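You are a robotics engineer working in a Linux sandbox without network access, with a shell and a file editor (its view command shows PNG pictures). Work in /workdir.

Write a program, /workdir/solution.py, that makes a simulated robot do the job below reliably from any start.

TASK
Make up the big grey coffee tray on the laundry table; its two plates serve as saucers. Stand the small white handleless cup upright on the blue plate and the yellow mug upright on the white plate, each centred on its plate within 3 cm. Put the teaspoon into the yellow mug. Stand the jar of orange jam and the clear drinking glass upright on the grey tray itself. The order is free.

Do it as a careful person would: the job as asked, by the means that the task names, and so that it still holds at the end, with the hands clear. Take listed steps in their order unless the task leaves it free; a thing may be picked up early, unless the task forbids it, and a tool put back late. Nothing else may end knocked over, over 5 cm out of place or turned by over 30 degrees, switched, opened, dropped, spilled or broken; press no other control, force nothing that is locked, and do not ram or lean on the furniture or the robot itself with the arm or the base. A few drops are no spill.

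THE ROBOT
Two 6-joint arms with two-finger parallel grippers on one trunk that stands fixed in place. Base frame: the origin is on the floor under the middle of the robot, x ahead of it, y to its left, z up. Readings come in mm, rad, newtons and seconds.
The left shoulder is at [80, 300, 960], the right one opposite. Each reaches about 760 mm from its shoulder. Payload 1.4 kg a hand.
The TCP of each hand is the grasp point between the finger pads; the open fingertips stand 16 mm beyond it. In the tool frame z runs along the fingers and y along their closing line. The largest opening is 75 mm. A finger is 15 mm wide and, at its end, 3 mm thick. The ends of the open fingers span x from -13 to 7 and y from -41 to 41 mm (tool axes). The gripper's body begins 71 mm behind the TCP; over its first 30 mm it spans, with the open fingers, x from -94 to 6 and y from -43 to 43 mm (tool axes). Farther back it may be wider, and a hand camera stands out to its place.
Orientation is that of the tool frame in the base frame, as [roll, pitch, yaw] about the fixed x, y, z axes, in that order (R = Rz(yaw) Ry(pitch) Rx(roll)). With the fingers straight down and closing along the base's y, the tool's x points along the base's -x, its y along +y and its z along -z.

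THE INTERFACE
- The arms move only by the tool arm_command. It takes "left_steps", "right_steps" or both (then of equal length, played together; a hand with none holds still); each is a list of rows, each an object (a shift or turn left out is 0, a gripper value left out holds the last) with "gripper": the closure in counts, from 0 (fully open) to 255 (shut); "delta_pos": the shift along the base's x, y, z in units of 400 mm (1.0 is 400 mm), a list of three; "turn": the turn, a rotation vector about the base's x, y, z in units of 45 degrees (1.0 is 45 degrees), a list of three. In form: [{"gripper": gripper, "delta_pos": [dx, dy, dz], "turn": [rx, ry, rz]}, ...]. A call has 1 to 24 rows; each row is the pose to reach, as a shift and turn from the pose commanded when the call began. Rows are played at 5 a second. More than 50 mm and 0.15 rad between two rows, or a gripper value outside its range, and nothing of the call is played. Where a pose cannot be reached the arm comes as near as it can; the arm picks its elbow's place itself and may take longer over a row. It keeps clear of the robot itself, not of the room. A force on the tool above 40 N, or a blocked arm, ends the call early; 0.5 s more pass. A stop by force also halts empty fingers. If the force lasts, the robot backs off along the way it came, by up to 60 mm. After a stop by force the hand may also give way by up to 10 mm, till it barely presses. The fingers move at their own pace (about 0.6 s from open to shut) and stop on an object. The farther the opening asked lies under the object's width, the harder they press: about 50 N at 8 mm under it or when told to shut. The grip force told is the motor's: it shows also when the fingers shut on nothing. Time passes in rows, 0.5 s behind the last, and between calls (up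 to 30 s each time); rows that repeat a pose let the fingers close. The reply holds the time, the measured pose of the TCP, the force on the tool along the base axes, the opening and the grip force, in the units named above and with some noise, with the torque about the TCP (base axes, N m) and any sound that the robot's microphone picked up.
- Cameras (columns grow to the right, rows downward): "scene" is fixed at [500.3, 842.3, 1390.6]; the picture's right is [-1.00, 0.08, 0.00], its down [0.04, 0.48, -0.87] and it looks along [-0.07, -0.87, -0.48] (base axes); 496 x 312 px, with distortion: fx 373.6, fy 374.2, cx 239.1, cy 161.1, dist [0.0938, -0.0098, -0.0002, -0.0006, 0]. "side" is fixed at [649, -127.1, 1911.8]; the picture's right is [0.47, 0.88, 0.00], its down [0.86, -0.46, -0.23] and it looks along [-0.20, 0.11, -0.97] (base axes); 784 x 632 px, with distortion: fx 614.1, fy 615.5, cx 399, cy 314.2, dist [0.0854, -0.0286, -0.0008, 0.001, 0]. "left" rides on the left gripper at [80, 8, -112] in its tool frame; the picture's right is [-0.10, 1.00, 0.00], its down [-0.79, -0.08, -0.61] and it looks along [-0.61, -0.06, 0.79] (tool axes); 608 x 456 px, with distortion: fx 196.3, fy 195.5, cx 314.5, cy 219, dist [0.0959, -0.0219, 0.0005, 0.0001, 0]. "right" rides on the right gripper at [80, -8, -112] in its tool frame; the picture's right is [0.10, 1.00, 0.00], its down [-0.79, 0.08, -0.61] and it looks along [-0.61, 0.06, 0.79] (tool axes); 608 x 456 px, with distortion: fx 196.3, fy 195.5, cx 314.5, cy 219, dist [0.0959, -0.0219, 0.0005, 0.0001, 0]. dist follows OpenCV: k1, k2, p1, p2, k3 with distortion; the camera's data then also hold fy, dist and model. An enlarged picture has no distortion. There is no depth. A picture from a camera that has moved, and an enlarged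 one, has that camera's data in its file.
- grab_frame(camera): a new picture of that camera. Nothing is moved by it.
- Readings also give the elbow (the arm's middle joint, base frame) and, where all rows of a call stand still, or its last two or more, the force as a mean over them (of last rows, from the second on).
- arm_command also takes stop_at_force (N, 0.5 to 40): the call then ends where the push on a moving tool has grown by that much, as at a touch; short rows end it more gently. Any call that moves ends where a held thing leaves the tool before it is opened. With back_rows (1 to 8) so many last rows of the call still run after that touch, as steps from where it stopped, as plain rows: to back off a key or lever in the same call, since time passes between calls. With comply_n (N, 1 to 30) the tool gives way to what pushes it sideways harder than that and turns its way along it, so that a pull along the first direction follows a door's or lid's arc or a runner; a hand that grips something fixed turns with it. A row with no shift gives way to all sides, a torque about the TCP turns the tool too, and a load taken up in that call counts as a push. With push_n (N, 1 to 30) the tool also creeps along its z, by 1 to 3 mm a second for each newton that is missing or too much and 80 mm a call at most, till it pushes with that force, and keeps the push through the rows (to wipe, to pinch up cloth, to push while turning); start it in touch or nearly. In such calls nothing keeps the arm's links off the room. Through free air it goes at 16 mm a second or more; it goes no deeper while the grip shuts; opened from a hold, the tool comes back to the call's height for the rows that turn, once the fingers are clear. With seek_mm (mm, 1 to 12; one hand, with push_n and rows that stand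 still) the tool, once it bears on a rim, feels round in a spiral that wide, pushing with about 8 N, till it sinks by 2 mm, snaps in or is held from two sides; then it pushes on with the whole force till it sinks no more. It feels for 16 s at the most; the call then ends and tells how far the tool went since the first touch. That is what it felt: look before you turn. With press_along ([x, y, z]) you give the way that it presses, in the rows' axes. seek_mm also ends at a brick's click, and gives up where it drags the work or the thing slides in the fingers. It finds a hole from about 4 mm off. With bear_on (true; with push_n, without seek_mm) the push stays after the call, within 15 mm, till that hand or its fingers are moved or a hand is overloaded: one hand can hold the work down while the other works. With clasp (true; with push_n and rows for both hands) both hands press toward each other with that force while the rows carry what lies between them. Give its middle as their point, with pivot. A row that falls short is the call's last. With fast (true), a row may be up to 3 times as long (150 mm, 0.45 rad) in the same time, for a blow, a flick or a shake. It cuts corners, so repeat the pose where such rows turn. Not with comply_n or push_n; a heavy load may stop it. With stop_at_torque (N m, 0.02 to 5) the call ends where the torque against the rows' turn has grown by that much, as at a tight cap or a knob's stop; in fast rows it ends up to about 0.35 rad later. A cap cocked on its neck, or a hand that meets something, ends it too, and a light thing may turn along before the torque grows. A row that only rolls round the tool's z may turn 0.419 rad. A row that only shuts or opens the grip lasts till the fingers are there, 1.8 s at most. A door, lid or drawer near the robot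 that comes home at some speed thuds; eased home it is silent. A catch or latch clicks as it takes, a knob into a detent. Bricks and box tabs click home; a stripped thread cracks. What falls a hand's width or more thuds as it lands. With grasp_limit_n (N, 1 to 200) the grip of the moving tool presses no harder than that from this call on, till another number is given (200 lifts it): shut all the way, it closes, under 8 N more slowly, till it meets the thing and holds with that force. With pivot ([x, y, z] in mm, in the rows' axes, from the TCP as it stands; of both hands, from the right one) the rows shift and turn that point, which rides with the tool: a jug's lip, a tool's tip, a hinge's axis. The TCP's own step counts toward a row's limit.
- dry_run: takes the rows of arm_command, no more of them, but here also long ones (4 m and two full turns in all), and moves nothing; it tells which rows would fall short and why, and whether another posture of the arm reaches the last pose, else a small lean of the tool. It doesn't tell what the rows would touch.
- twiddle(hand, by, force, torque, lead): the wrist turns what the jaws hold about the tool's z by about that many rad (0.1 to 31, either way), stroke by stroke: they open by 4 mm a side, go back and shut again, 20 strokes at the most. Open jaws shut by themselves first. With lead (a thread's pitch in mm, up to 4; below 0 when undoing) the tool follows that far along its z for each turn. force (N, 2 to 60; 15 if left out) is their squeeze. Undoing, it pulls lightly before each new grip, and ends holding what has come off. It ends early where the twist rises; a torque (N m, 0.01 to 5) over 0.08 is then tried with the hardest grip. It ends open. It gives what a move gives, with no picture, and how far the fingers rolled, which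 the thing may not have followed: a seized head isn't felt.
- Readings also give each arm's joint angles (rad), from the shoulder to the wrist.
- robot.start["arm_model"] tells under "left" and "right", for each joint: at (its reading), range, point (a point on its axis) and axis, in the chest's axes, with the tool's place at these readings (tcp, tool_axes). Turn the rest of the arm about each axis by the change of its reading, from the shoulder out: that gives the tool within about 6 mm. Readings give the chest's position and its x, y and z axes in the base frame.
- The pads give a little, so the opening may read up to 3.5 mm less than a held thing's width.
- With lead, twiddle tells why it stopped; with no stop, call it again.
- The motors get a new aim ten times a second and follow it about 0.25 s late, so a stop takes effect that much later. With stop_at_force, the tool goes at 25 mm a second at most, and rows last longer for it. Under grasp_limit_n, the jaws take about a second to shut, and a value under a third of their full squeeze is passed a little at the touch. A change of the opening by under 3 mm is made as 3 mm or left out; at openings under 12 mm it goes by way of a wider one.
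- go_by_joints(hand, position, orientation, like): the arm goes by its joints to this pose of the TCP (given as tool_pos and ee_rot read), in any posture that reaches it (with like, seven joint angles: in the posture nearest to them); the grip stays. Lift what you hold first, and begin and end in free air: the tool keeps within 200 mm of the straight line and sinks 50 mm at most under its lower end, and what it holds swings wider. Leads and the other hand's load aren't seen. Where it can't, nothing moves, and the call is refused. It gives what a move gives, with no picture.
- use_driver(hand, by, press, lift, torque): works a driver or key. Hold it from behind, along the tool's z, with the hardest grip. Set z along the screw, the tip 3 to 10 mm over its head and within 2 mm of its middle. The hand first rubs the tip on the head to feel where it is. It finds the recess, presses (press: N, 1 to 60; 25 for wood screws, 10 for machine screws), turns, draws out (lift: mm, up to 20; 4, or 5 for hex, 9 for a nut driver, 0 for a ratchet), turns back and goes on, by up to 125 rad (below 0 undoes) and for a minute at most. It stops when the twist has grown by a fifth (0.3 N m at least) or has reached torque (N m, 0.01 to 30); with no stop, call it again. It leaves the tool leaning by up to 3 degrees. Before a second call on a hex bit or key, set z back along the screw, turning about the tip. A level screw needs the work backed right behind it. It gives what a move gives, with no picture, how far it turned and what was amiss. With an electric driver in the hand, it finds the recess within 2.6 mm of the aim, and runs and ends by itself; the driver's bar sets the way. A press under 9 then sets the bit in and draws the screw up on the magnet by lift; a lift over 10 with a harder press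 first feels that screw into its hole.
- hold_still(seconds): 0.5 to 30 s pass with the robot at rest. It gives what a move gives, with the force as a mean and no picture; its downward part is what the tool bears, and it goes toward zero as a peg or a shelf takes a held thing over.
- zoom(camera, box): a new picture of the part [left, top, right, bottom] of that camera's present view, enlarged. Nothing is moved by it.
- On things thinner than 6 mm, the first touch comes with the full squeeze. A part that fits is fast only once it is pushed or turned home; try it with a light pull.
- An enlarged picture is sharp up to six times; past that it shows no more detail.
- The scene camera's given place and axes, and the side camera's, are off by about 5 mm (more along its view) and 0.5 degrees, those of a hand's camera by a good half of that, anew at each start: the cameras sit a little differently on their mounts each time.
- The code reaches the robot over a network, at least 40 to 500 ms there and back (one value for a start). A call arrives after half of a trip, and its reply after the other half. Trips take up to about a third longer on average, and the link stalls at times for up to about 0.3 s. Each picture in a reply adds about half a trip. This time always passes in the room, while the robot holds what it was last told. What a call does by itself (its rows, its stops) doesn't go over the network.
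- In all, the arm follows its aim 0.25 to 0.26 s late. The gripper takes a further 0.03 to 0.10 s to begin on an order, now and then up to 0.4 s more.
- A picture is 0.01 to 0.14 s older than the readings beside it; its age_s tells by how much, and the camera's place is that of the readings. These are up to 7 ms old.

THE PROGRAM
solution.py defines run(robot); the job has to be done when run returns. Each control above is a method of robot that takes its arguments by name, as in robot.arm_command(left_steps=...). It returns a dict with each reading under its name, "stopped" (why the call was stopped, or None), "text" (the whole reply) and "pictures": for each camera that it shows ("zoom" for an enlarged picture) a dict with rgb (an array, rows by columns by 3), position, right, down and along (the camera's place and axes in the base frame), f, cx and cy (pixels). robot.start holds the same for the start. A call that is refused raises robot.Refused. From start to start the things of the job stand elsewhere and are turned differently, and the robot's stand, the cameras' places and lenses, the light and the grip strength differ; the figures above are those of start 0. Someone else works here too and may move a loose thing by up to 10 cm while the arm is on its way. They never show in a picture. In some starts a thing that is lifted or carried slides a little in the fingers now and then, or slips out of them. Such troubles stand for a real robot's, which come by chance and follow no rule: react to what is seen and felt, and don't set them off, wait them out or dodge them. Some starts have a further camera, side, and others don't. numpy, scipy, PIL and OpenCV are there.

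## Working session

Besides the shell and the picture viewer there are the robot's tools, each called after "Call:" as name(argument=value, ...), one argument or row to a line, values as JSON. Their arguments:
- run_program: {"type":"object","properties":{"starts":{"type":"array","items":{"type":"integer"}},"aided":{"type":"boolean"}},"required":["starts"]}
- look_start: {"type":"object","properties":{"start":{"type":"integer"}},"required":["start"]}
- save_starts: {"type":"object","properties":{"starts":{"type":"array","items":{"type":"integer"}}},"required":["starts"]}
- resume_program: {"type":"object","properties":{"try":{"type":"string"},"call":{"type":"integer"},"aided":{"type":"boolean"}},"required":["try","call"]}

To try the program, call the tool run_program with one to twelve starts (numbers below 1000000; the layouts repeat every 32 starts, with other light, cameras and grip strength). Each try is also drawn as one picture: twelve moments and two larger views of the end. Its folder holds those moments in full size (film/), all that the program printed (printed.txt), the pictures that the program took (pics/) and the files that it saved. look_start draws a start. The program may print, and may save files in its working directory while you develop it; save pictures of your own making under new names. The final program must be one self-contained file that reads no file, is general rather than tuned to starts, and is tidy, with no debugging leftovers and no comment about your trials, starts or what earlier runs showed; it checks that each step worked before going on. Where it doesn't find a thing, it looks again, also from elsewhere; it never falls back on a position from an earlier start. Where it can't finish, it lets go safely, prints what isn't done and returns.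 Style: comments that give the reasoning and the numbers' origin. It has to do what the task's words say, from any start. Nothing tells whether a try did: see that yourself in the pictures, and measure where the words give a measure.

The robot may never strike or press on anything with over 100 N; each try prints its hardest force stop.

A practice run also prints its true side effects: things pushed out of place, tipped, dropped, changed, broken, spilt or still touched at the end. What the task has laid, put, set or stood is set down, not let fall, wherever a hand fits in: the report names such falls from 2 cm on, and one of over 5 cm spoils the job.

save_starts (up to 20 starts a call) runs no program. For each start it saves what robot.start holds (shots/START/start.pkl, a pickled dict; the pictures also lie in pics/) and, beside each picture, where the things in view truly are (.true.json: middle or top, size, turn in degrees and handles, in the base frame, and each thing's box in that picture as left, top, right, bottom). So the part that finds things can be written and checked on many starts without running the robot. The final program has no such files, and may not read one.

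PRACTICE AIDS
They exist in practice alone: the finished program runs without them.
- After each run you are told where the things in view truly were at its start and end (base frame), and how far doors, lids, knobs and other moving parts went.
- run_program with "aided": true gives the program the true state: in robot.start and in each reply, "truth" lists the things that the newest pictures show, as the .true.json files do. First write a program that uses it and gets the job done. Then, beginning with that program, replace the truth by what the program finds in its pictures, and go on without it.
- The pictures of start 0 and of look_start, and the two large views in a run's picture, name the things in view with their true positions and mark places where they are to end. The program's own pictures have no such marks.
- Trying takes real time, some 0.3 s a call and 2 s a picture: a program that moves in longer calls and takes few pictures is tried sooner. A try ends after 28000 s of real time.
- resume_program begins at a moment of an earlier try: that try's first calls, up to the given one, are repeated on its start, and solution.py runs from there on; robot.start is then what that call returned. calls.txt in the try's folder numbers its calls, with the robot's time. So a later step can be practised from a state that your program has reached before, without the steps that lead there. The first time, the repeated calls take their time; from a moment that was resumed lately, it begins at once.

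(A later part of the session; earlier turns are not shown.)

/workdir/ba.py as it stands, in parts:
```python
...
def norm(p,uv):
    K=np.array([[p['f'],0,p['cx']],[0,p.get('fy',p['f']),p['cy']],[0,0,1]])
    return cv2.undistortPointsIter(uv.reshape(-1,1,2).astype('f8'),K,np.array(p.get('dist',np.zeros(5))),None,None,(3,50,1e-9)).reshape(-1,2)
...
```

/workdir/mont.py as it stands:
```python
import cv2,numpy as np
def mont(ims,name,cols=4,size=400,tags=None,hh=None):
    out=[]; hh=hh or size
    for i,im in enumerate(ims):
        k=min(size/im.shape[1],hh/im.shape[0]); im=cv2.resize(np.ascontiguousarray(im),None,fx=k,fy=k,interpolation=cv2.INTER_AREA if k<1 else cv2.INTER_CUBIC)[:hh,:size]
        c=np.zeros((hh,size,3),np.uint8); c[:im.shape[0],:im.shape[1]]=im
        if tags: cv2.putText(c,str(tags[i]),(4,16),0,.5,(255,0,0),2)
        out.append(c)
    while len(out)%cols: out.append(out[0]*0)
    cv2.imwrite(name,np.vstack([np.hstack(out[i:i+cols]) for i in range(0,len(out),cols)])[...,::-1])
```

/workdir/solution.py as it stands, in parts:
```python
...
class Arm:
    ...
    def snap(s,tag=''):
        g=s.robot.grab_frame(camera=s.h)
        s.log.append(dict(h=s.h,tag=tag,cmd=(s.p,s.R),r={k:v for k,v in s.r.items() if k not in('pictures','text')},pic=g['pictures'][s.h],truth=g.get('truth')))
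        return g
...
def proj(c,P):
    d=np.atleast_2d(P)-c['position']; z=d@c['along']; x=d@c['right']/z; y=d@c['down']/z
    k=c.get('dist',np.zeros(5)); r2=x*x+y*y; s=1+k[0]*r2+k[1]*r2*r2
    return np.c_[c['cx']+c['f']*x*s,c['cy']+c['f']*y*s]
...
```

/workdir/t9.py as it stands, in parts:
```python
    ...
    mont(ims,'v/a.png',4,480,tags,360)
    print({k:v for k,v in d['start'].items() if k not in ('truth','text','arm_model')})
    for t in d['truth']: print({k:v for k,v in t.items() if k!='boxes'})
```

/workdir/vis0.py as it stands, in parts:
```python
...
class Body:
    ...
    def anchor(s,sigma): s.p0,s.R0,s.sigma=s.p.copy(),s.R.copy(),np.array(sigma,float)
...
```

View /workdir/v/a.png

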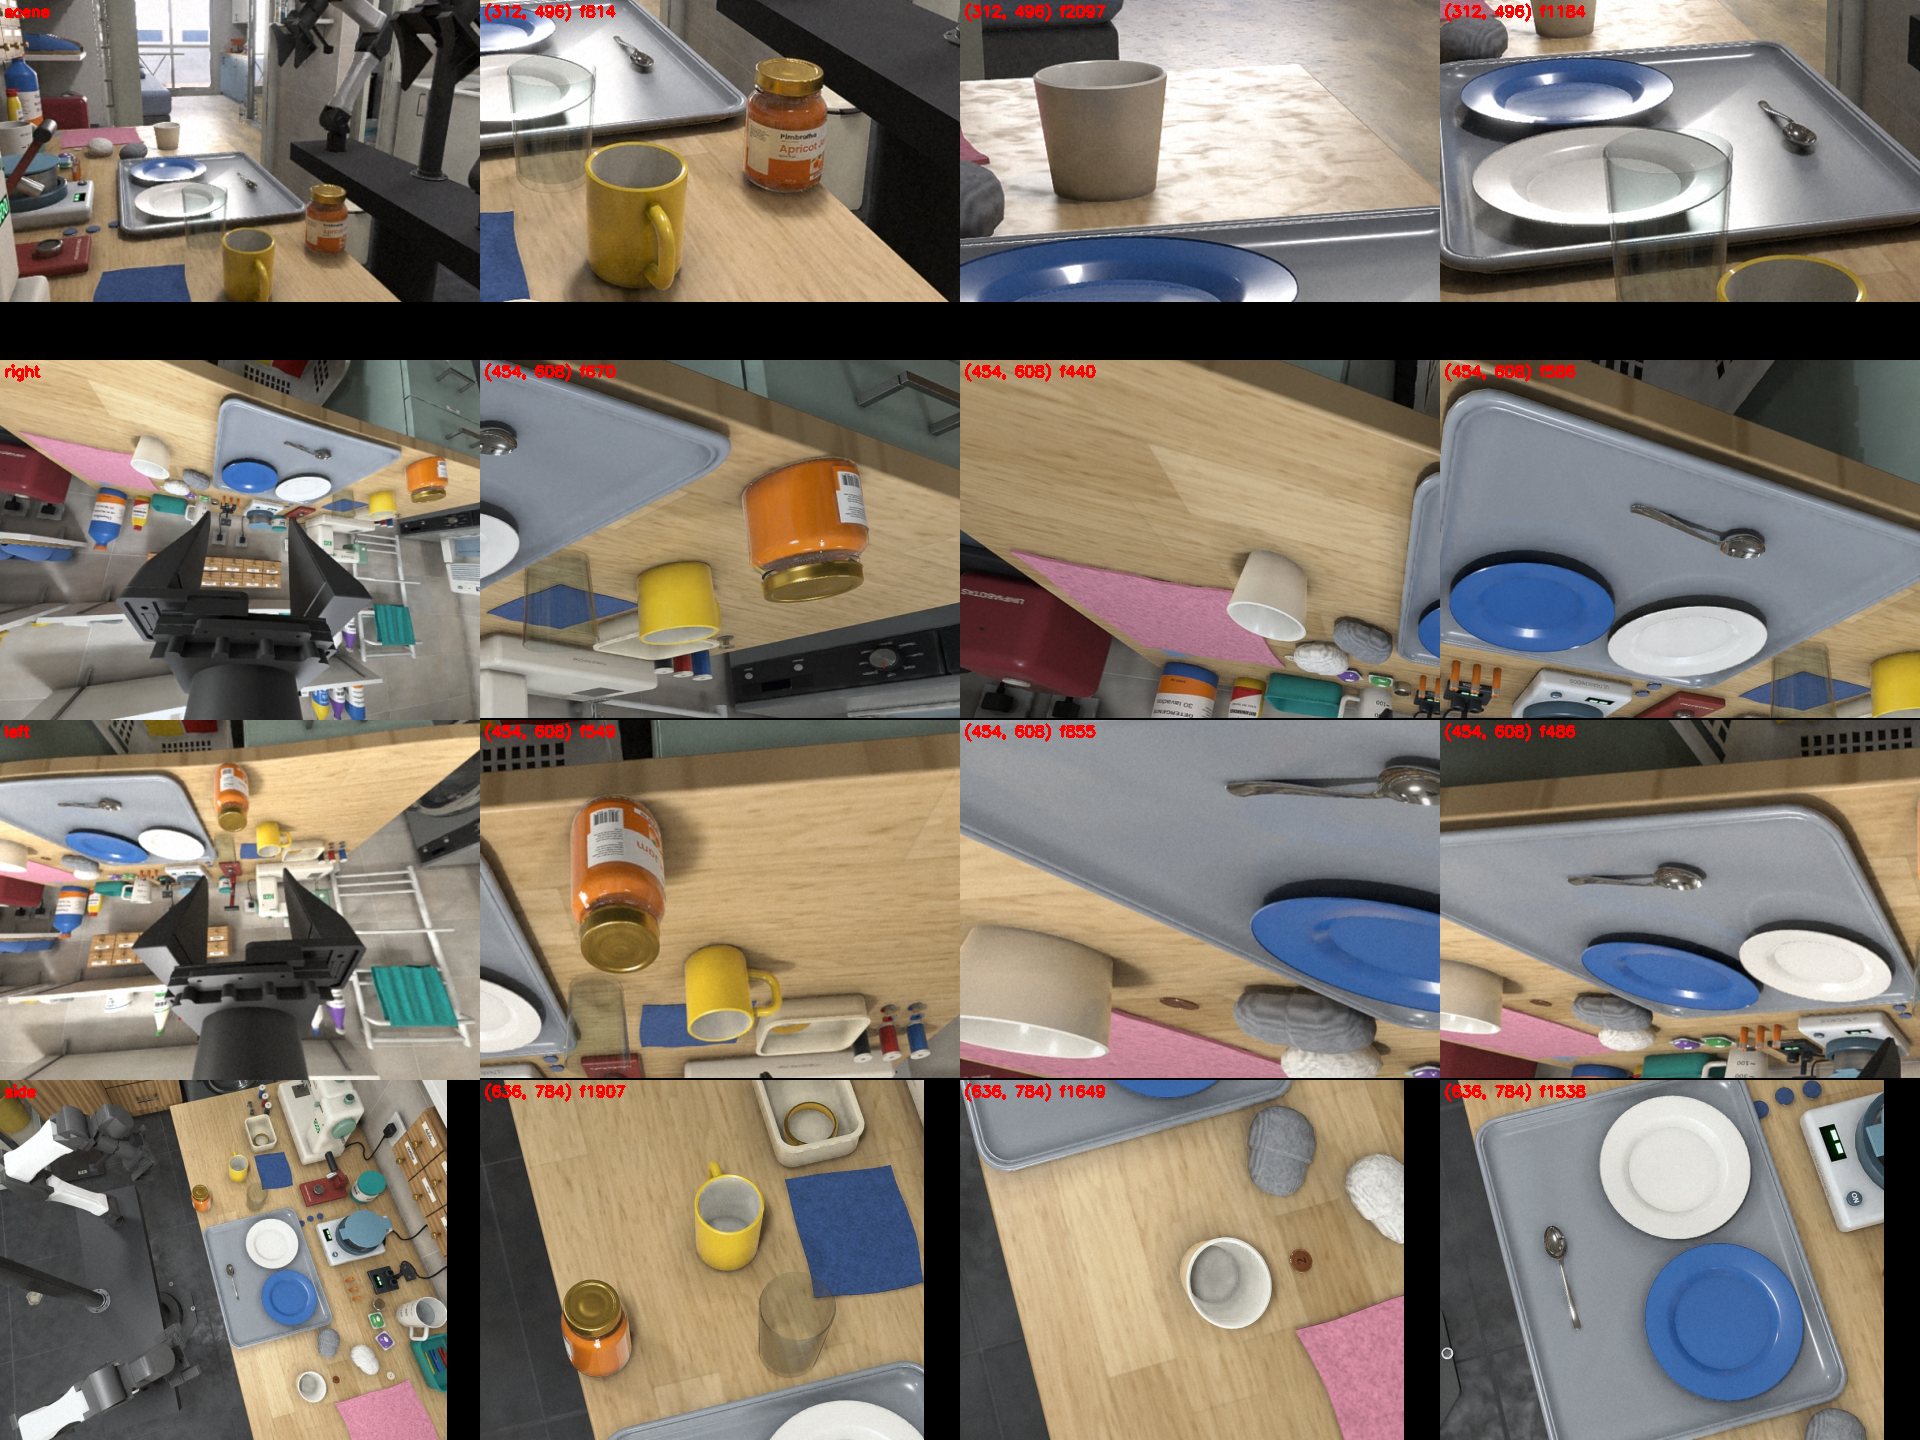

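```bash
cd /workdir; mkdir -p src; cat > src/a_geometry.py <<'E'
"""Makes up the coffee tray: cup and mug on their plates, spoon in the mug, jar and glass on the tray.

The arms' readings are off by degrees, so nothing rests on them alone. Outline models of the things are
fitted to the pictures, and one Kalman filter holds both the things' places and the errors of arms and
cameras. Every move is planned from that estimate, and every step is checked by a new look.

Lengths are in mm, angles in rad, poses are 4x4 matrices (or stacks of them) in the base frame.
"""
import itertools

import cv2
import numpy as np
from numpy.linalg import inv, norm
from scipy.spatial.transform import Rotation

DEG = np.pi / 180
X, Y, Z = 0, 1, 2


class Trouble(Exception):
    """A step did not go as planned; the caller looks again and starts it anew."""


# ---------------------------------------------------------------------------------------------- geometry

def vectors(*parts):
    """Stacks coordinates, numbers or arrays alike, along a new last axis."""
    return np.stack(np.broadcast_arrays(*parts), -1).astype(float)


def grid(*values):
    """All combinations of the values, one array per argument."""
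    return [v.ravel() for v in np.meshgrid(*values, indexing='ij')]


def shift(x=0, y=0, z=0):
    offset = vectors(x, y, z)
    pose = np.tile(np.eye(4), offset.shape[:-1] + (1, 1))
    pose[..., :3, 3] = offset
    return pose


def spin(axis, angle):
    i, j = (axis + 1) % 3, (axis + 2) % 3
    pose = np.tile(np.eye(4), np.shape(angle) + (1, 1))
    pose[..., i, i] = pose[..., j, j] = np.cos(angle)
    pose[..., j, i] = np.sin(angle)
    pose[..., i, j] = -np.sin(angle)
    return pose


def frame(position, rotation_vector):
    pose = shift(*position)
    pose[:3, :3] = Rotation.from_rotvec(rotation_vector).as_matrix()
    return pose


def place_of(pose):
    return pose[..., :3, 3]


def turn_between(a, b):
    """The rotation vector, in base axes, that turns pose a into pose b."""
    return Rotation.from_matrix(b[..., :3, :3] @ a[..., :3, :3].swapaxes(-1, -2)).as_rotvec()


def transform(pose, points):
    return points @ pose[..., :3, :3].swapaxes(-1, -2) + pose[..., None, :3, 3]


def blend(a, b, share):
    """The pose that share of the way from a to b, on a straight line."""
    pose = frame((0, 0, 0), share * turn_between(a, b)) @ a
    pose[:3, 3] = place_of(a) + share * (place_of(b) - place_of(a))
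    return pose


def pointing(heading, tilt, roll=0):
    """Fingers tilted from straight down toward the heading, with the hand's camera trailing."""
    return spin(Z, heading) @ spin(Y, np.pi - tilt) @ spin(X, roll)


# ------------------------------------------------------------------------------------------------ the arm
# Link lengths and joint ranges are those of robot.start["arm_model"], less its fixed third joint.
# side is +1 for the left arm and -1 for its mirror image.

UPPER_ARM, FOREARM, FOREARM_KINK, NECK, SHOULDER_OFFSET = 264.0, 252.2, 0.2402, 74.0, 20.0
WRIST = np.array([-44.0, 0.0, -166.3])
JOINT_LOW = np.array([-2.58, -1.535, 0.035, -1.535, 0.035, -2.059])
JOINT_HIGH = np.array([3.01, 2.059, 3.054, 1.535, 3.106, 2.059])


def arm_root(side):
    return np.array([60.0, 300.0 * side, 960.0])


def forward(joints, side):
    """The frames of shoulder, elbow, neck, wrist and tool at these joint angles."""
    q = np.moveaxis(joints, -1, 0)
    shoulder = shift(*arm_root(side)) @ spin(Z, -side * q[0]) @ shift(SHOULDER_OFFSET) @ spin(Y, q[1])
    elbow = shoulder @ shift(z=UPPER_ARM) @ spin(Y, q[2] - FOREARM_KINK)
    neck = elbow @ shift(z=FOREARM) @ spin(Y, q[3] + FOREARM_KINK)
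    wrist = neck @ shift(z=NECK) @ spin(X, side * (np.pi / 2 - q[4])) @ spin(Z, -side * q[5])
    return shoulder, elbow, neck, wrist, wrist @ shift(*-WRIST)


def inverse(tool, side):
    """Elbow-up joint angles for tool poses; a pose out of reach gives a stretched elbow."""
    wrist = place_of(tool @ shift(*WRIST)) - arm_root(side)
    heading = np.arctan2(wrist[..., Y], wrist[..., X])
    local = spin(Z, -heading) @ tool
    pitch = np.arctan2(local[..., X, Z], local[..., Z, Z]) % (2 * np.pi)
    local = spin(Y, -pitch) @ local
    swing = np.arctan2(-local[..., Y, Z], local[..., Z, Z])
    roll = np.arctan2(-local[..., X, Y], local[..., X, X])
    out = norm(wrist[..., :2], axis=-1) - SHOULDER_OFFSET - NECK * np.sin(pitch)
    up = wrist[..., Z] - NECK * np.cos(pitch)
    bend = np.arccos(np.clip((out**2 + up**2 - UPPER_ARM**2 - FOREARM**2) / (2 * UPPER_ARM * FOREARM), -1, 1))
    lift = np.arctan2(out, up) - np.arctan2(FOREARM * np.sin(bend), UPPER_ARM + FOREARM * np.cos(bend))
    elbow = bend + FOREARM_KINK
    return vectors(-side * heading, lift, elbow, pitch - lift - elbow, np.pi / 2 - side * swing, -side * roll)


def joint_room(joints):
    """How far the nearest joint is from its stop; an elbow bent by under 0.25 rad counts as at a stop."""
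    room = np.minimum(joints - JOINT_LOW, JOINT_HIGH - joints).min(-1)
    return np.minimum(room, joints[..., 2] - FOREARM_KINK - 0.25)


def box(xs, ys, zs):
    return vectors(*grid(xs, ys, zs))


def filled(corners, spacing=14):
    """Points on all lines between the corners of a convex part: dense enough to stand for its surface."""
    lines = [np.linspace(a, b, int(norm(b - a) / spacing) + 2) for a, b in itertools.combinations(corners, 2)]
    points = np.vstack(lines)
    _, first = np.unique(np.round(points / (0.7 * spacing)), axis=0, return_index=True)
    return np.vstack([corners, points[first]])


# The hand in its tool frame, from the gripper's description and measured in the cameras' pictures.
FINGERTIP = 16
FINGER = filled(np.array([(6, 0, 16), (-6, 0, 16), (6, 3, 16), (-6, 3, 16), (15, 0, -45), (15, 22, -45),
                          (-45, 0, -32), (-45, 20, -32)], float), 8)
FINGER_ROOT = filled(box((-90, 16), (0, 26), (-62, -42)))
PALM = [filled(box((-96, 8), (-45, 45), (-101, -60))), filled(box((-77, -11), (-33, 33), (-240, -101)), 22)]
CAMERA_BRACKET = [filled(box((-15, 80), (-10, 10), (-126, -106))), filled(box((74, 106), (-24, 24), (-130, -96)))]
FULL_OPENING = 75.0


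def fingers(opening):
    return [(part + (0, opening / 2, 0)) * (1, side, 1) for part in (FINGER, FINGER_ROOT) for side in (1, -1)]
E
cat > src/b_shapes.py <<'E'


# --------------------------------------------------------------------------------------------- the things
# Sizes come from fitting these outlines to enlarged pictures. Each shape has its origin under its middle.
# A colour is (log red/green, log blue/green), which shade and brightness hardly change.

TABLE = 860.0
TRAY_FLOOR = TABLE + 4
PLATE_WELL = TRAY_FLOOR + 8


def arc(radius, height, middle, half, count):
    """Points and tangents of a level arc, for each of the middle angles."""
    angle = middle[:, None] + np.reshape(half, (-1, 1)) * (2 * np.arange(count) + 1 - count) / count
    cos, sin = np.cos(angle), np.sin(angle)
    return vectors(radius * cos, radius * sin, height), vectors(-sin, cos, 0)


def stroke(start, end, count):
    """Points and tangents of straight lines."""
    start, along = np.atleast_2d(start)[:, None], np.atleast_2d(np.subtract(end, start))[:, None]
    points = start + along * (np.arange(count)[:, None] + 0.5) / count
    return points, np.broadcast_to(along / norm(along, axis=-1, keepdims=True), points.shape)


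def joined(pieces):
    return [np.concatenate(column, 1) for column in zip(*pieces)]


def beaded(points, tangents, eyes, bead):
    """A rolled edge shows its outline one bead radius outside of its centre line."""
    outward = np.cross(tangents, eyes[:, None] - points)
    return points + bead * outward / norm(outward, axis=-1, keepdims=True), tangents


class Shape:
    radius = height = 0      # of the upright cylinder that holds it
    floor = TABLE            # what it stands on at first
    colour = None
    turns = 0                # range of headings that look different
    tall = False             # hides what lies behind it
    by_hue = False           # its edge is told from its shadow by hue alone

    def outline(self, eyes):
        """Edge points and their tangents as seen from each of the eyes, all in the shape's own frame."""
        raise NotImplementedError

    def skin(self, eyes):
        """Points that show the shape's colour to each of the eyes."""
        raise NotImplementedError


class Vessel(Shape):
    """A cone from foot to rim."""
    tall = True

    def __init__(self, foot, rim, height, wall, colour):
        self.foot, self.radius, self.height, self.wall, self.colour = foot, rim, height, wall, colour
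        self.flare = np.arctan2(rim - foot, height)

    @staticmethod
    def flanks(eyes, low, high, count):
        """The two lines where the eyes graze a cone between two (radius, height), and the side seen between."""
        (r0, z0), (r1, z1) = low, high
        facing = np.arctan2(eyes[:, Y], eyes[:, X])
        at_eye_level = r0 + (r1 - r0) / (z1 - z0) * (eyes[:, Z] - z0)
        half = np.arccos(np.clip(at_eye_level / (norm(eyes[:, :2], axis=1) + 1e-6), -1, 0.95))
        lines = [stroke(vectors(r0 * np.cos(a), r0 * np.sin(a), z0), vectors(r1 * np.cos(a), r1 * np.sin(a), z1), count)
                 for a in (facing + half, facing - half)]
        return lines, facing, half

    def outline(self, eyes):
        lines, facing, half = self.flanks(eyes, (self.foot, 3), (self.radius, self.height), 10)
        return joined(lines + [arc(self.foot, 1, facing, half, 14), arc(self.radius, self.height, facing, np.pi, 36)])

    def skin(self, eyes):
        facing = np.arctan2(eyes[:, Y], eyes[:, X])
        return joined([arc(self.foot + (self.radius - self.foot) * share, self.height * share, facing, 1.0, 5)
                       for share in (0.3, 0.75)])[0]


class Jar(Vessel):
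    LID_RADIUS, LID_LOW, LID_TOP = 29.4, 92.3, 106.0

    def outline(self, eyes):
        body, facing, half = self.flanks(eyes, (self.radius, 8), (self.radius, 70), 8)
        lid, _, lid_half = self.flanks(eyes, (self.LID_RADIUS, self.LID_LOW), (self.LID_RADIUS, self.LID_TOP), 2)
        return joined(body + lid + [arc(self.foot, 5, facing, half, 14),
                                    arc(self.LID_RADIUS, self.LID_TOP, facing, np.pi, 28),
                                    arc(self.LID_RADIUS, self.LID_LOW, facing, lid_half, 12)])


class Plate(Shape):
    radius, height, floor = 100, 22, TRAY_FLOOR

    def __init__(self, colour):
        self.colour = colour

    def outline(self, eyes):
        return beaded(*arc(98.5, 18.6, np.zeros(len(eyes)), np.pi, 60), eyes, 1.0)

    def skin(self, eyes):
        return arc(80, 15, np.zeros(len(eyes)), np.pi, 16)[0]


class Tray(Shape):
    HALF, CORNER, BEAD_HEIGHT, BEAD = np.array([185.5, 230.4]), 33.6, 15.9, 4.9
    FLAT = np.array([170.0, 215.0])
    radius, height, turns, by_hue = 290, 21, np.pi, True

    def outline(self, eyes):
        pieces = []
        for k, corner in enumerate(((1, 1), (-1, 1), (-1, -1), (1, -1))):
            points, tangents = arc(self.CORNER, self.BEAD_HEIGHT, np.array([(k + 0.5) * np.pi / 2]), np.pi / 4, 5)
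            pieces.append((points + np.append((self.HALF - self.CORNER) * corner, 0), tangents))
        pieces += [stroke(pieces[k - 1][0][0, -1], pieces[k][0][0, 0], 20) for k in range(4)]
        points, tangents = (np.repeat(part, len(eyes), 0) for part in joined(pieces))
        return beaded(points, tangents, eyes, self.BEAD)


class Spoon(Shape):
    # Along its x from the handle's end to the bowl's tip: (x, half width, height of the edge as it lies).
    PROFILE = np.array([(-70, 1.5, 2.5), (-66, 4, 2), (-58, 4.7, 1.5), (-40, 4.2, 3), (-20, 3.2, 7), (0, 2.2, 10.5),
                        (15, 1.9, 13), (23, 2.5, 13), (28, 9, 12), (36, 13.2, 11), (46, 14.5, 10), (57, 12.5, 8.5),
                        (65, 8, 7.5), (70, 1.5, 7)])
    radius, height, floor, turns = 70, 14, TRAY_FLOOR, 2 * np.pi

    def outline(self, eyes):
        edges = [self.PROFILE * (1, side, 1) for side in (1, -1)]
        pieces = [stroke(a, b, int(norm(b - a) / 7) + 1) for edge in edges for a, b in zip(edge, edge[1:])]
        return [np.repeat(part, len(eyes), 0) for part in joined(pieces)]


class Fingers(Shape):
    """The open fingers' edges as their own camera sees them; they tell how that camera sits on its mount."""
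    EDGES = np.array([[(-7, 37.5, 15), (-40, 37.5, -26)], [(6.5, 41, 15), (13, 57, -35)]])

    def outline(self, eyes):
        return joined([stroke(*(edge * (1, side, 1)), 10) for edge in self.EDGES for side in (1, -1)])


SHAPES = {
    'blue plate': Plate((-0.42, 0.38)),
    'white plate': Plate((0.0, -0.02)),
    'tray': Tray(),
    'mug': Vessel(36.6, 37.4, 82, 4, (0.19, -0.92)),
    'jar': Jar(35.8, 36.2, 106, 0, (0.4, -0.55)),
    'cup': Vessel(33.9, 44.1, 79, 4, (0.07, -0.13)),
    'glass': Vessel(33.7, 40.0, 105, 2, None),
    'spoon': Spoon(),
}
# The mug's handle in the mug's frame: the middle line of its loop.
MUG_HANDLE = np.array([(50, 0, 68), (62, 0, 66), (70, 0, 56), (72, 0, 45), (69, 0, 33), (60, 0, 24), (50, 0, 21)], float)
E
cat > src/c_vision.py <<'E'


# ------------------------------------------------------------------------------------------- the estimate

class Filter:
    """Mean and covariance of all that is not known exactly; each owner keeps a slot of indices into them."""

    def __init__(self):
        self.mean, self.cov = np.zeros(0), np.zeros((0, 0))

    def add(self, sigma, mean=0):
        slot = len(self.mean) + np.arange(len(sigma))
        self.mean, self.cov = np.pad(self.mean, (0, len(slot))), np.pad(self.cov, (0, len(slot)))
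        self.forget(slot, sigma)
        self.mean[slot] = mean
        return slot

    def forget(self, slot, sigma, keep=0.0):
        """Fades a slot toward zero mean and the given spread."""
        self.mean[slot] *= keep
        self.cov[slot] *= keep
        self.cov[:, slot] *= keep
        self.cov[slot, slot] += (1 - keep**2) * np.square(sigma)

    def twists(self, owner):
        """How each unknown shifts and turns the owner's pose (6 rows, about the base's origin)."""
        result, back, step = np.zeros((6, len(self.mean))), inv(owner.pose()), 1e-5
        for i in owner.slots():
            self.mean[i] += step
            change = (owner.pose() @ back - np.eye(4)) / step
            self.mean[i] -= step
            result[:, i] = *change[:3, 3], change[2, 1], change[0, 2], change[1, 0]
        return result


def spread(mm, degrees):
    """Standard deviations of a pose's shift and turn."""
    return np.r_[np.broadcast_to(mm, 3), np.broadcast_to(degrees, 3) * DEG]


class Piece:
    """Something whose pose is estimated: fixed in the room, or riding on an arm's tool."""

    def __init__(self, state):
        self.state, self.slot = state, state.add(np.ones(6))
        self.anchor = self.arm = None

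    def put(self, anchor, sigma, arm=None):
        self.anchor, self.arm = anchor, arm
        self.state.forget(self.slot, sigma)

    def slots(self):
        return np.r_[self.slot, self.arm.slots()] if self.arm else self.slot

    def local(self):
        """The pose in the frame that carries it."""
        return self.anchor @ frame(*self.state.mean[self.slot].reshape(2, 3))

    def pose(self):
        return self.arm.pose() @ self.local() if self.arm else self.local()


class Thing(Piece):
    def __init__(self, state, name, shape):
        super().__init__(state)
        self.name, self.shape = name, shape
        self.match = 0.0     # how well the last look showed it

    def stand(self, pose, mm=8.0):
        """Takes it to be at rest near this pose, so only its place on the surface and its heading are open."""
        self.put(pose, spread((mm, mm, 0.3), (0.1, 0.1, 3 if self.shape.turns else 0.1)))

    def hull(self):
        rings = [arc(r, z, np.zeros(1), np.pi, 16)[0][0]
                 for r, z in ((self.shape.foot, 0), (self.shape.radius, self.shape.height))]
        return transform(self.pose(), np.vstack(rings))


def camera_pose(picture):
    pose = shift(*picture['position'])
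    pose[:3, :3] = Rotation.from_matrix(np.array([picture[k] for k in ('right', 'down', 'along')]).T).as_matrix()
    return pose


class View:
    """One picture, the camera that took it, and the edge maps made from it."""
    BINS = 8

    def __init__(self, picture, camera):
        self.camera = camera
        self.focal = np.array([picture['f'], picture.get('fy', picture['f'])])
        self.centre = np.array([picture['cx'], picture['cy']])
        self.lens = np.array(picture.get('dist', np.zeros(5)))
        self.size = np.array(picture['rgb'].shape[1::-1])
        self.image = cv2.GaussianBlur(picture['rgb'].astype(np.float32), (0, 0), 0.8)
        level = np.log(self.image + 12)      # the offset keeps the grain of dark parts out of the hue
        self.hue = level[..., ::2] - level[..., 1:2]
        self.maps, self.covers, self.eye = {}, {}, camera.pose()

    def project(self, points):
        """Pixels of points given in the camera's frame (OpenCV's lens model)."""
        ray = points[..., :2] / np.maximum(points[..., 2:], 1)
        r2 = np.minimum(ray[..., :1]**2 + ray[..., 1:]**2, 4)
        k1, k2, p1, p2 = self.lens[:4]
        bent = ray * (1 + k1 * r2 + k2 * r2**2 + 2 * (p2 * ray[..., :1] + p1 * ray[..., 1:])) + r2 * (p2, p1)
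        return bent * self.focal + self.centre

    def silhouette(self, points):
        """The pixel polygon that a convex part covers, or None where it lies behind the camera."""
        points = transform(inv(self.eye), points)
        points = points[points[:, Z] > 8]
        return cv2.convexHull(np.clip(self.project(points), -9999, 9999).astype(np.int32)) if len(points) > 2 else None

    def free(self, thing, all_others=False):
        """The pixels where this thing is not hidden by the robot or by a nearer thing."""
        free = np.zeros(self.size[::-1], np.uint8)
        free[4:-4, 4:-4] = 1
        if isinstance(thing.shape, Fingers):
            return free

        def distance(piece):
            return norm(place_of(piece.pose()) - place_of(self.eye))

        for other, polygons in self.covers.items():
            if other is None or other is not thing and (
                    all_others or not thing.shape.tall or other.arm or distance(other) < distance(thing)):
                for polygon in polygons:
                    cv2.fillConvexPoly(free, polygon, 0)
                    cv2.polylines(free, [polygon], True, 0, 5)
        return free

    def lookup(self, pixels):
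        """Row and column indices; what lies outside the picture falls on its border, which is never free."""
        index = np.clip(pixels + 0.5, 0, self.size - 1).astype(int)
        return index[..., 1], index[..., 0]

    def layer(self, shape):
        return 120 * self.hue if shape.by_hue else self.image

    def edges(self, shape, slack):
        """For each direction: how much more edge lies within slack pixels than is usual thereabout."""
        slack = int(round(1.5 ** np.clip(np.round(np.log(slack) / np.log(1.5)), 0, 7)))
        if (shape.by_hue, slack) not in self.maps:
            dx, dy = (cv2.Sobel(self.layer(shape), -1, i, 1 - i, scale=1 / 8) for i in (1, 0))
            xx, xy, yy = ((a * b).sum(2) for a, b in ((dx, dx), (dx, dy), (dy, dy)))
            across = [np.sqrt(np.abs(xx * c * c + 2 * xy * c * s + yy * s * s)).astype(np.float32)
                      for c, s in ((np.cos(a), np.sin(a)) for a in np.arange(self.BINS) * np.pi / self.BINS)]
            maps = []
            for k in range(self.BINS):
                edge = np.maximum(across[k] - across[k - self.BINS // 2], 0)
                edge = cv2.dilate(edge / (edge + 6), np.ones((2 * slack - 1,) * 2))   # 6: a faint edge's slope
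                edge = cv2.blur(edge, (slack // 2 * 2 + 1,) * 2)
                maps.append(edge - cv2.blur(edge, (8 * slack + 9,) * 2))
            self.maps[shape.by_hue, slack] = np.array(maps)
        return self.maps[shape.by_hue, slack]

    def likeness(self, pixels, colour):
        """1 where the pixels have that colour, falling to 0; the cameras' casts are about 0.05."""
        gap = norm(self.hue[self.lookup(pixels)] - colour, axis=-1)
        return np.exp(-0.5 * (gap / (0.1 + 0.3 * norm(colour)))**2)

    def evidence(self, thing, poses, slack_mm, free, thin=1):
        """For each pose of the thing: the mean edge and colour evidence, and the share of it in sight."""
        shape, seen_from = thing.shape, inv(self.eye) @ poses
        eyes = place_of(inv(seen_from))
        points, tangents = (part[:, ::thin] for part in shape.outline(eyes))
        pixels = self.project(transform(seen_from, points))
        along = self.project(transform(seen_from, points + tangents)) - pixels
        direction = np.round(np.arctan2(along[..., 0], -along[..., 1]) * self.BINS / np.pi).astype(int) % self.BINS
        scale = self.focal[0] / max(np.median(seen_from[:, Z, 3]), 100)
        rows, columns = self.lookup(pixels)
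        shown = free[rows, columns] * (seen_from[:, Z, 3:] > 30)
        score = (self.edges(shape, 1 + slack_mm * scale)[direction, rows, columns] * shown).mean(1)
        if shape.colour:
            pixels = self.project(transform(seen_from, shape.skin(eyes)))
            score += 0.25 * ((self.likeness(pixels, shape.colour) - 0.5) * free[self.lookup(pixels)]).mean(1)
        return score, shown.mean(1)

    def offsets(self, thing, reach, free):
        """Finds the edge beside each outline point, within about reach mm.

        Gives the points, their pixels per mm across the edge, the edge's offset in pixels and its weight.
        """
        pose, to_camera = thing.pose(), inv(self.eye)
        points, tangents = (part[0] for part in thing.shape.outline(place_of(inv(pose) @ self.eye)[None]))
        points, ahead = transform(pose, points), transform(pose, points + tangents)
        local = transform(to_camera, points)
        shown = (free[self.lookup(self.project(local))] > 0) & (local[:, Z] > 30)
        if shown.sum() < 6:
            return None
        points, local, ahead = points[shown], local[shown], ahead[shown]
        pixels = self.project(local)
        along = self.project(transform(to_camera, ahead)) - pixels
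        along /= norm(along, axis=1, keepdims=True) + 1e-9
        across = along[:, ::-1] * (-1, 1)
        gain = np.stack([((self.project(local + axis) - pixels) * across).sum(1) for axis in to_camera[:3, :3].T], 1)
        scale = norm(gain, axis=1)
        width = np.hypot(reach * scale, 0.7)
        count = int(np.clip(3 * np.median(width), 4, 60))
        steps = np.arange(-count - 1, count + 2)
        line = pixels[:, None] + steps[:, None] * across[:, None]
        layer = self.layer(thing.shape)
        profile = sum(cv2.remap(layer, (line + k * along[:, None]).astype(np.float32), None, cv2.INTER_LINEAR,
                                borderMode=cv2.BORDER_REPLICATE) for k in (-2, 0, 2)) / 3
        slope = norm(profile[:, 2:] - profile[:, :-2], axis=2)
        before, here, after, steps = slope[:, :-2], slope[:, 1:-1], slope[:, 2:], steps[2:-2]
        merit = (here >= after) * (here > before) * here**2 / (here**2 + 20**2)
        merit = merit * np.exp(-0.5 * (steps / width[:, None])**2)
        best = np.arange(len(points)), merit.argmax(1)
        fine = 0.5 * (before - after)[best] / np.minimum((before - 2 * here + after)[best], -1e-3)
        # Neighbouring points err alike, so each counts a quarter; the models are good to 0.5 mm.
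        return points, gain, steps[best[1]] + np.clip(fine, -1, 1), merit[best] / (4 * width**2 + scale**2)
E
cat > src/d_world.py <<'E'


class World:
    """Where the things are, kept up to date from the pictures."""
    FOUND = 0.12         # evidence from which a thing counts as seen: bare table and clutter stay under it

    def __init__(self, robot):
        self.robot, self.state = robot, Filter()
        self.arms = {name: Arm(robot, name, self.state) for name in ('right', 'left')}
        self.things = {name: Thing(self.state, name, shape) for name, shape in SHAPES.items()}
        self.cameras = {name: arm.camera for name, arm in self.arms.items()}
        for name, picture in robot.start['pictures'].items():
            if name not in self.cameras:
                self.cameras[name] = Piece(self.state)
                self.cameras[name].put(camera_pose(picture), spread((5, 5, 10), 0.5))   # as the task states
        self.aimed = set()

    def known(self):
        return [thing for thing in self.things.values() if thing.anchor is not None]

    def take(self, name, around=None):
        """A picture from that camera, or its enlargement around some points; a list, empty if out of sight."""
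        camera = self.cameras[name]
        if around is None:
            return [View(self.robot.grab_frame(camera=name)['pictures'][name], camera)]
        whole = View(self.robot.start['pictures'][name], camera)
        polygon = whole.silhouette(around)
        if polygon is None:
            return []
        low, high = (np.clip(corner[0], 0, whole.size - 1) for corner in (polygon.min(0), polygon.max(0)))
        if (high - low).min() < 16:
            return []
        return [View(self.robot.zoom(camera=name, box=[int(v) for v in (*low, *high)])['pictures']['zoom'], camera)]

    def refresh(self, views):
        """Brings the views' poses, and what covers what in them, up to the present estimate."""
        for view in views:
            view.eye = view.camera.pose()
            parts = {thing: [thing.hull()] for thing in self.known() if thing.shape.tall}
            parts[None] = [part for arm in self.arms.values() for part in arm.parts(view.camera is arm.camera)]
            view.covers = {owner: [polygon for polygon in map(view.silhouette, hulls) if polygon is not None]
                           for owner, hulls in parts.items()}

    def fit(self, views, things, reaches=(6, 4, 3, 2, 1.5, 1, 1), keep=True, start=None):
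        """Moves things, cameras and arm errors until the outlines lie on the pictures' edges (Gauss-Newton)."""
        state = self.state
        prior, prior_weight = state.mean.copy(), inv(state.cov)
        if start is not None:
            state.mean = start.copy()
        self.refresh(views)
        free = {(view, thing): view.free(thing) for view in views for thing in things}
        twists = {piece: state.twists(piece) for piece in {*things, *(view.camera for view in views)}}
        for reach in reaches:
            weight, pull = prior_weight.copy(), prior_weight @ (prior - state.mean)
            for (view, thing), pixels in free.items():
                view.eye = view.camera.pose()
                found = view.offsets(thing, reach, pixels)
                if found:
                    points, gain, offset, trust = found
                    rows = np.c_[gain, np.cross(points, gain)] @ (twists[thing] - twists[view.camera])
                    weight += rows.T @ (rows * trust[:, None])
                    pull += rows.T @ (trust * offset)
            state.mean += np.linalg.solve(weight, pull)
        if keep:
            state.cov = inv(weight)
        self.refresh(views)

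    def match(self, views, thing):
        """The mean evidence for the thing where it is believed, or None if too little of it is in sight."""
        score, shown = sum(np.array(view.evidence(thing, thing.pose()[None], 1.0, view.free(thing)))[:, 0]
                           for view in views)
        return score / shown if shown > 0.35 else None

    def aim(self, views, span):
        """Turns one camera's estimate by up to span until the known things fall on their edges, then fits."""
        view, camera = views[0], views[0].camera
        things = [thing for thing in self.known() if thing.arm is None]
        self.refresh(views)
        steps = np.linspace(-span, span, 19)
        a, b, c = grid(steps, steps, steps[::3])
        turned = view.eye @ spin(X, a) @ spin(Y, b) @ spin(Z, c) @ inv(view.eye)
        score = sum(view.evidence(thing, inv(turned) @ thing.pose(), 40 * span, view.free(thing), 2)[0]
                    * thing.shape.radius for thing in things)
        best = turned[score.argmax()]
        # The smallest change of the unknowns that turns the camera so against the things.
        rows = self.state.twists(camera) - self.state.twists(things[0])
        wanted = np.r_[place_of(best), turn_between(np.eye(4), best)]
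        gain = self.state.cov @ rows.T @ inv(rows @ self.state.cov @ rows.T)
        self.fit(views, things, (14, 11, 8, 6, 4, 3, 2, 1.5, 1, 1), start=self.state.mean + gain @ wanted)

    def search(self, views, thing, places, height, headings=None):
        """The best pose for a thing at rest among these places, coarse to fine, and its evidence."""
        shape, step = thing.shape, SEARCH_STEP
        if headings is None:
            headings = np.arange(0, shape.turns + 1e-6, 1.3 * step / shape.radius)
        index, heading = grid(np.arange(len(places)), headings)
        tries = np.c_[places[index], heading]
        free = [view.free(thing, all_others=True) for view in views]
        for keep, thin in ((60, 3), (12, 1), (1, 1)):
            poses = shift(tries[:, 0], tries[:, 1], height) @ spin(Z, tries[:, 2])
            score = np.concatenate([sum(view.evidence(thing, chunk, 0.5 * step, pixels, thin)[0]
                                        for view, pixels in zip(views, free))
                                    for chunk in np.array_split(poses, len(poses) // 4000 + 1)])
            order = np.argsort(-score)[:keep]
            step /= 3
            near = step * np.array([-1, 0, 1])
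            moves = vectors(*grid(near, near, near / shape.radius if shape.turns else [0]))
            tries = (tries[order, None] + moves).reshape(-1, 3)
        return poses[order[0]]


SEARCH_STEP = 9.0


def around(centre, half_x, half_y=None):
    """A grid of places on a surface."""
    steps = [np.arange(-half, half + 1, SEARCH_STEP) for half in (half_x, half_y or half_x)]
    return vectors(*grid(*steps)) + centre[:2]
E
cat > src/e_arm.py <<'E'


# ------------------------------------------------------------------------------------------------- moving

class Arm:
    """One arm: its readings, the estimate of their errors, and moves given as true poses."""
    # Errors that explain the hand cameras' true poses to about 1 mm: a zero for each joint, and a shift and
    # a lean of the arm's root. The means are the arm's sag. What is left over changes from place to place.
    ERROR_MEAN = np.r_[0, 1.2 * DEG, np.zeros(7), -0.85 * DEG, 0]
    ERROR_SPREAD = np.r_[np.array([1.2, 1.5, 1.2, 3, 3, 3]) * DEG, spread(12, (1, 1, 0.1))][:11 + 1]
    LEFT_OVER = spread(1.5, 0.3)

    def __init__(self, robot, name, state):
        self.robot, self.name, self.state = robot, name, state
        self.side = 1 if name == 'left' else -1
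        self.errors = state.add(self.ERROR_SPREAD, np.r_[0, 1.2 * DEG, np.zeros(8), -0.85 * DEG, 0])
        self.left_over = state.add(self.LEFT_OVER)
        self.joints = None
        self.note(robot.start)
        self.camera = Piece(state)
        self.camera.put(inv(self.read) @ camera_pose(robot.start['pictures'][name]), spread(3, 0.3), self)
        self.fingers = Thing(state, 'fingers', Fingers())
        self.fingers.put(np.eye(4), spread(0.3, 0.1), self)

    def note(self, reply):
        """Takes over the readings of a reply."""
        joints = np.delete(reply[self.name + '_joint angles'], 2)
        if self.joints is not None:
            self.state.forget(self.left_over, self.LEFT_OVER, np.exp(-norm(joints - self.joints) / 0.5))
        self.joints, self.opening = joints, reply[self.name + '_grip_width']
        self.read = frame(reply[self.name + '_tool_pos'],
                          Rotation.from_euler('xyz', reply[self.name + '_ee_rot']).as_rotvec())

    def slots(self):
        return np.r_[self.errors, self.left_over]

    def corrections(self):
        errors, root = self.state.mean[self.errors], shift(*arm_root(self.side))
        return (errors[:6], root @ frame(errors[6:9], errors[9:]) @ inv(root),
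                frame(*self.state.mean[self.left_over].reshape(2, 3)))

    def pose(self, joints=None):
        """The tool's true pose, at present or at other joint readings."""
        zeros, root, left_over = self.corrections()
        return root @ forward((self.joints if joints is None else joints) + zeros, self.side)[-1] @ left_over

    def joints_for(self, poses):
        """The joint readings at which the tool truly has these poses."""
        zeros, root, left_over = self.corrections()
        return inverse(inv(root) @ poses @ inv(left_over), self.side) - zeros

    def parts(self, from_own_camera):
        """Convex parts of the arm, as points, that may hide something from a camera."""
        hand = fingers(self.opening) + PALM + ([] if from_own_camera else CAMERA_BRACKET)
        pose = self.pose()
        parts = [transform(pose, part) for part in hand]
        if not from_own_camera:
            knots, girth = [place_of(f) for f in forward(self.joints, self.side)[:4]], box(*[(-45, 45)] * 3)
            parts += [np.vstack([p + girth for p in np.linspace(a, b, 5)]) for a, b in zip(knots, knots[1:])]
        return parts
E
cat > build.py <<'E'
import glob,sys
src=''.join(open(f).read() for f in sorted(glob.glob('/workdir/src/[a-y]_*.py')))
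open('/workdir/core.py','w').write(src)
if 'dev' in sys.argv: open('/workdir/solution.py','w').write(src+open('/workdir/src/z_dev.py').read())
if 'final' in sys.argv: open('/workdir/solution.py','w').write(src)
E
python3 build.py; cat > tv1.py <<'E'
import pickle,sys,time,glob
from core import *
from mont import mont
def jread(pic,h,mount):
    T=camera_pose(pic)@inv(mount); q=inverse(T,1 if h=='left' else -1)
    return {h+'_joint angles':np.insert(q,2,0),h+'_grip_width':75.,h+'_tool_pos':T[:3,3],h+'_ee_rot':Rotation.from_matrix(T[:3,:3]).as_euler('xyz')}
class Fake: pass
def load(s):
    d=pickle.load(open(f'runs/006_start{s}/log.pkl','rb')); r=Fake(); r.start=dict(d['start']); r.start['pictures']={c:dict(p,rgb=[v for v in d['views'] if v['cam']==c][0]['pic']['rgb']) for c,p in d['cams'].items()}
    w=World(r); V={v['cam']:v for v in d['views']}
    for h,a in w.arms.items(): a.note(jread(V[h]['pic'],h,a.camera.anchor))
    return d,w,V
def draw(w,v,things=None):
    im=v.image.clip(0,255).astype(np.uint8).copy()
    for p in v.covers.get(None,[]): cv2.polylines(im,[p],True,(0,255,0),1)
    for t in things or w.known():
        P=t.shape.outline(place_of(inv(t.pose())@v.eye)[None])[0][0]; Q=transform(inv(v.eye)@t.pose(),P); u=v.project(Q)[Q[:,2]>30]; f=v.free(t)[v.lookup(u)]
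        for a in u[f>0]: cv2.circle(im,(int(a[0]*16),int(a[1]*16)),18,(255,0,255),-1,cv2.LINE_AA,4)
    return im
STARTS=[1,2,3,7,9,13,14,17,18,21,22,44]
if __name__=='__main__':
    ims=[]
    for s in STARTS[:2]:
        d,w,V=load(s)
        for h,a in w.arms.items():
            print(a.camera.anchor.round(3)[:3].ravel())
            v=View(d['fingers_'+h],a.camera); w.refresh([v]); ims.append(draw(w,v,[a.fingers]))
    for c in('left','side'):
        v=View(V[c]['pic'],w.cameras[c]); w.refresh([v]); ims.append(draw(w,v))
    mont(ims,'v/a.png',3,608,None,456)
E
python3 tv1.py
```

```text
[ 9.60000e-02 -7.87000e-01 -6.10000e-01  8.03060e+01  9.95000e-01
  7.60000e-02  5.90000e-02 -7.39400e+00 -0.00000e+00 -6.12000e-01
  7.90000e-01 -1.12206e+02]
[-9.70000e-02 -7.88000e-01 -6.08000e-01  8.03070e+01  9.95000e-01
 -7.70000e-02 -6.00000e-02  8.06300e+00  1.00000e-03 -6.11000e-01
  7.91000e-01 -1.11122e+02]
[ 9.80000e-02 -7.86000e-01 -6.10000e-01  7.92600e+01  9.95000e-01
  7.90000e-02  5.80000e-02 -8.20900e+00  2.00000e-03 -6.13000e-01
  7.90000e-01 -1.10693e+02]
[-9.70000e-02 -7.87000e-01 -6.09000e-01  7.99490e+01  9.95000e-01
 -7.50000e-02 -6.10000e-02  7.91100e+00  2.00000e-03 -6.12000e-01
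  7.91000e-01 -1.11273e+02]
```

View /workdir/v/a.png

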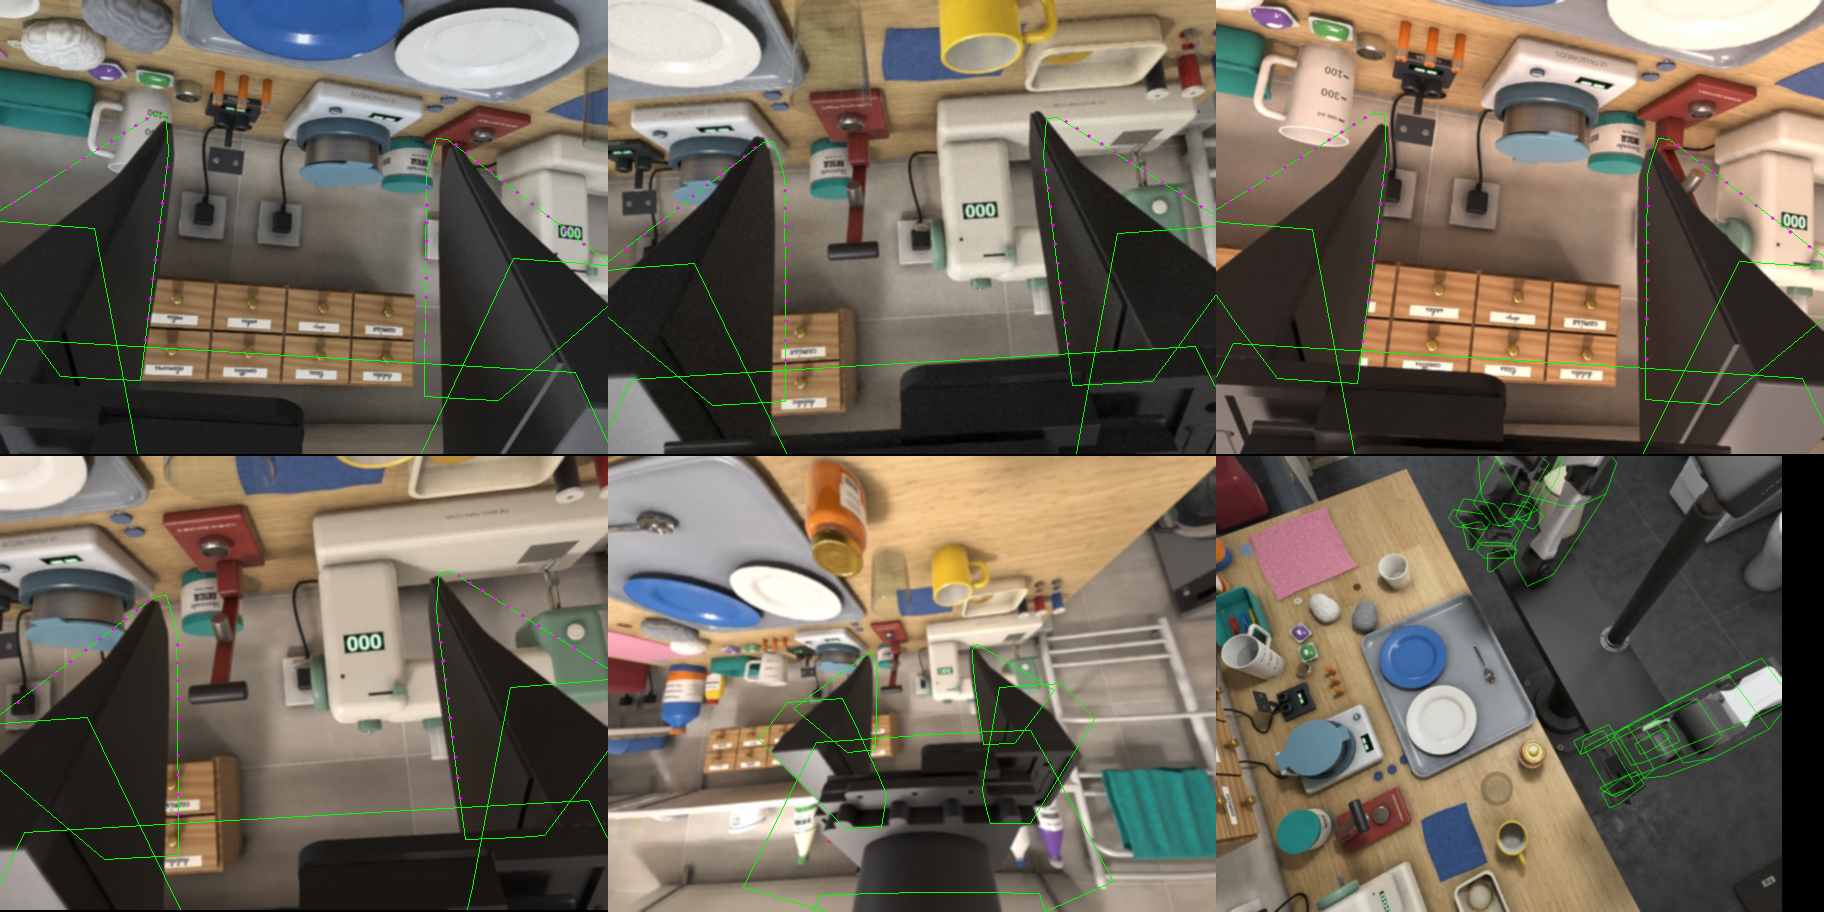

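```bash
cd /workdir; cat > tv2.py <<'E'
from tv1 import *
E=np.array([[(-10,37.5,11),(-40,37.5,-26)],[(6,40.5,14),(10,44,-10)],[(10.5,45,-14),(14,56,-35)]],float)
Fingers.EDGES=E
data=[]
for s in STARTS:
    d,w,V=load(s)
    for h,a in w.arms.items(): data.append((w,a,View(d['fingers_'+h],a.camera)))
for it in range(7):
    H=np.eye(6)*1e-2; r=np.zeros(6); M=[]
    for w,a,v in data:
        w.state.mean[a.camera.slot]=0; w.state.mean[a.fingers.slot]=0
        w.fit([v],[a.fingers],(4,3,2,1.5,1,1),keep=False); M.append(w.state.mean[a.camera.slot].copy())
        w.state.mean[a.camera.slot]*=1
        f=v.offsets(a.fingers,1.5,v.free(a.fingers)); P,g,off,tr=f
        L=transform(inv(a.pose()),P); gl=g@a.pose()[:3,:3]
        # offsets as they would be with the nominal mount
        u1=v.project(transform(inv(v.eye),P)); u0=v.project(transform(inv(a.pose()@a.camera.anchor),P))
        n=np.stack([v.project(transform(inv(v.eye),P+ax))-u1 for ax in np.eye(3)],2); n=np.array([np.linalg.lstsq(n[i].T,g[i],rcond=None)[0] for i in range(len(P))])
        off0=off+((u1-u0)*n).sum(1)
        Jm=np.zeros((len(P),6))
        for i,p in enumerate(L):
            q=p*[1,np.sign(p[1]),1]; best=None
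            for k,(A,B) in enumerate(E):
                t=np.clip((q-A)@(B-A)/((B-A)@(B-A)),0,1); dd=norm(A+t*(B-A)-q)
                if best is None or dd<best[0]: best=(dd,k,t)
            _,k,t=best; Jm[i,2*k:2*k+2]=np.array([1-t,t])*gl[i,1]*np.sign(p[1])
        H+=Jm.T@(Jm*tr[:,None]); r+=Jm.T@(tr*off0)
    E[:,:,1]+=np.linalg.solve(H,r).reshape(3,2); M=np.array(M)
print(E.round(1).tolist()); print((M*[1,1,1,57,57,57]).mean(0).round(2),(M*[1,1,1,57,57,57]).std(0).round(2))
mont([draw(w,v,[a.fingers]) for w,a,v in data[:8]],'v/a.png',4,456,None,342)
E
python3 tv2.py
```

```text
[[[-10.0, 37.0, 11.0], [-40.0, 38.3, -26.0]], [[6.0, 40.0, 14.0], [10.0, 41.0, -10.0]], [[10.5, 40.9, -14.0], [14.0, 45.0, -35.0]]]
[ 0.45  0.    0.19  0.    0.01 -0.  ] [1.37 1.6  1.97 0.04 0.05 0.02]
```

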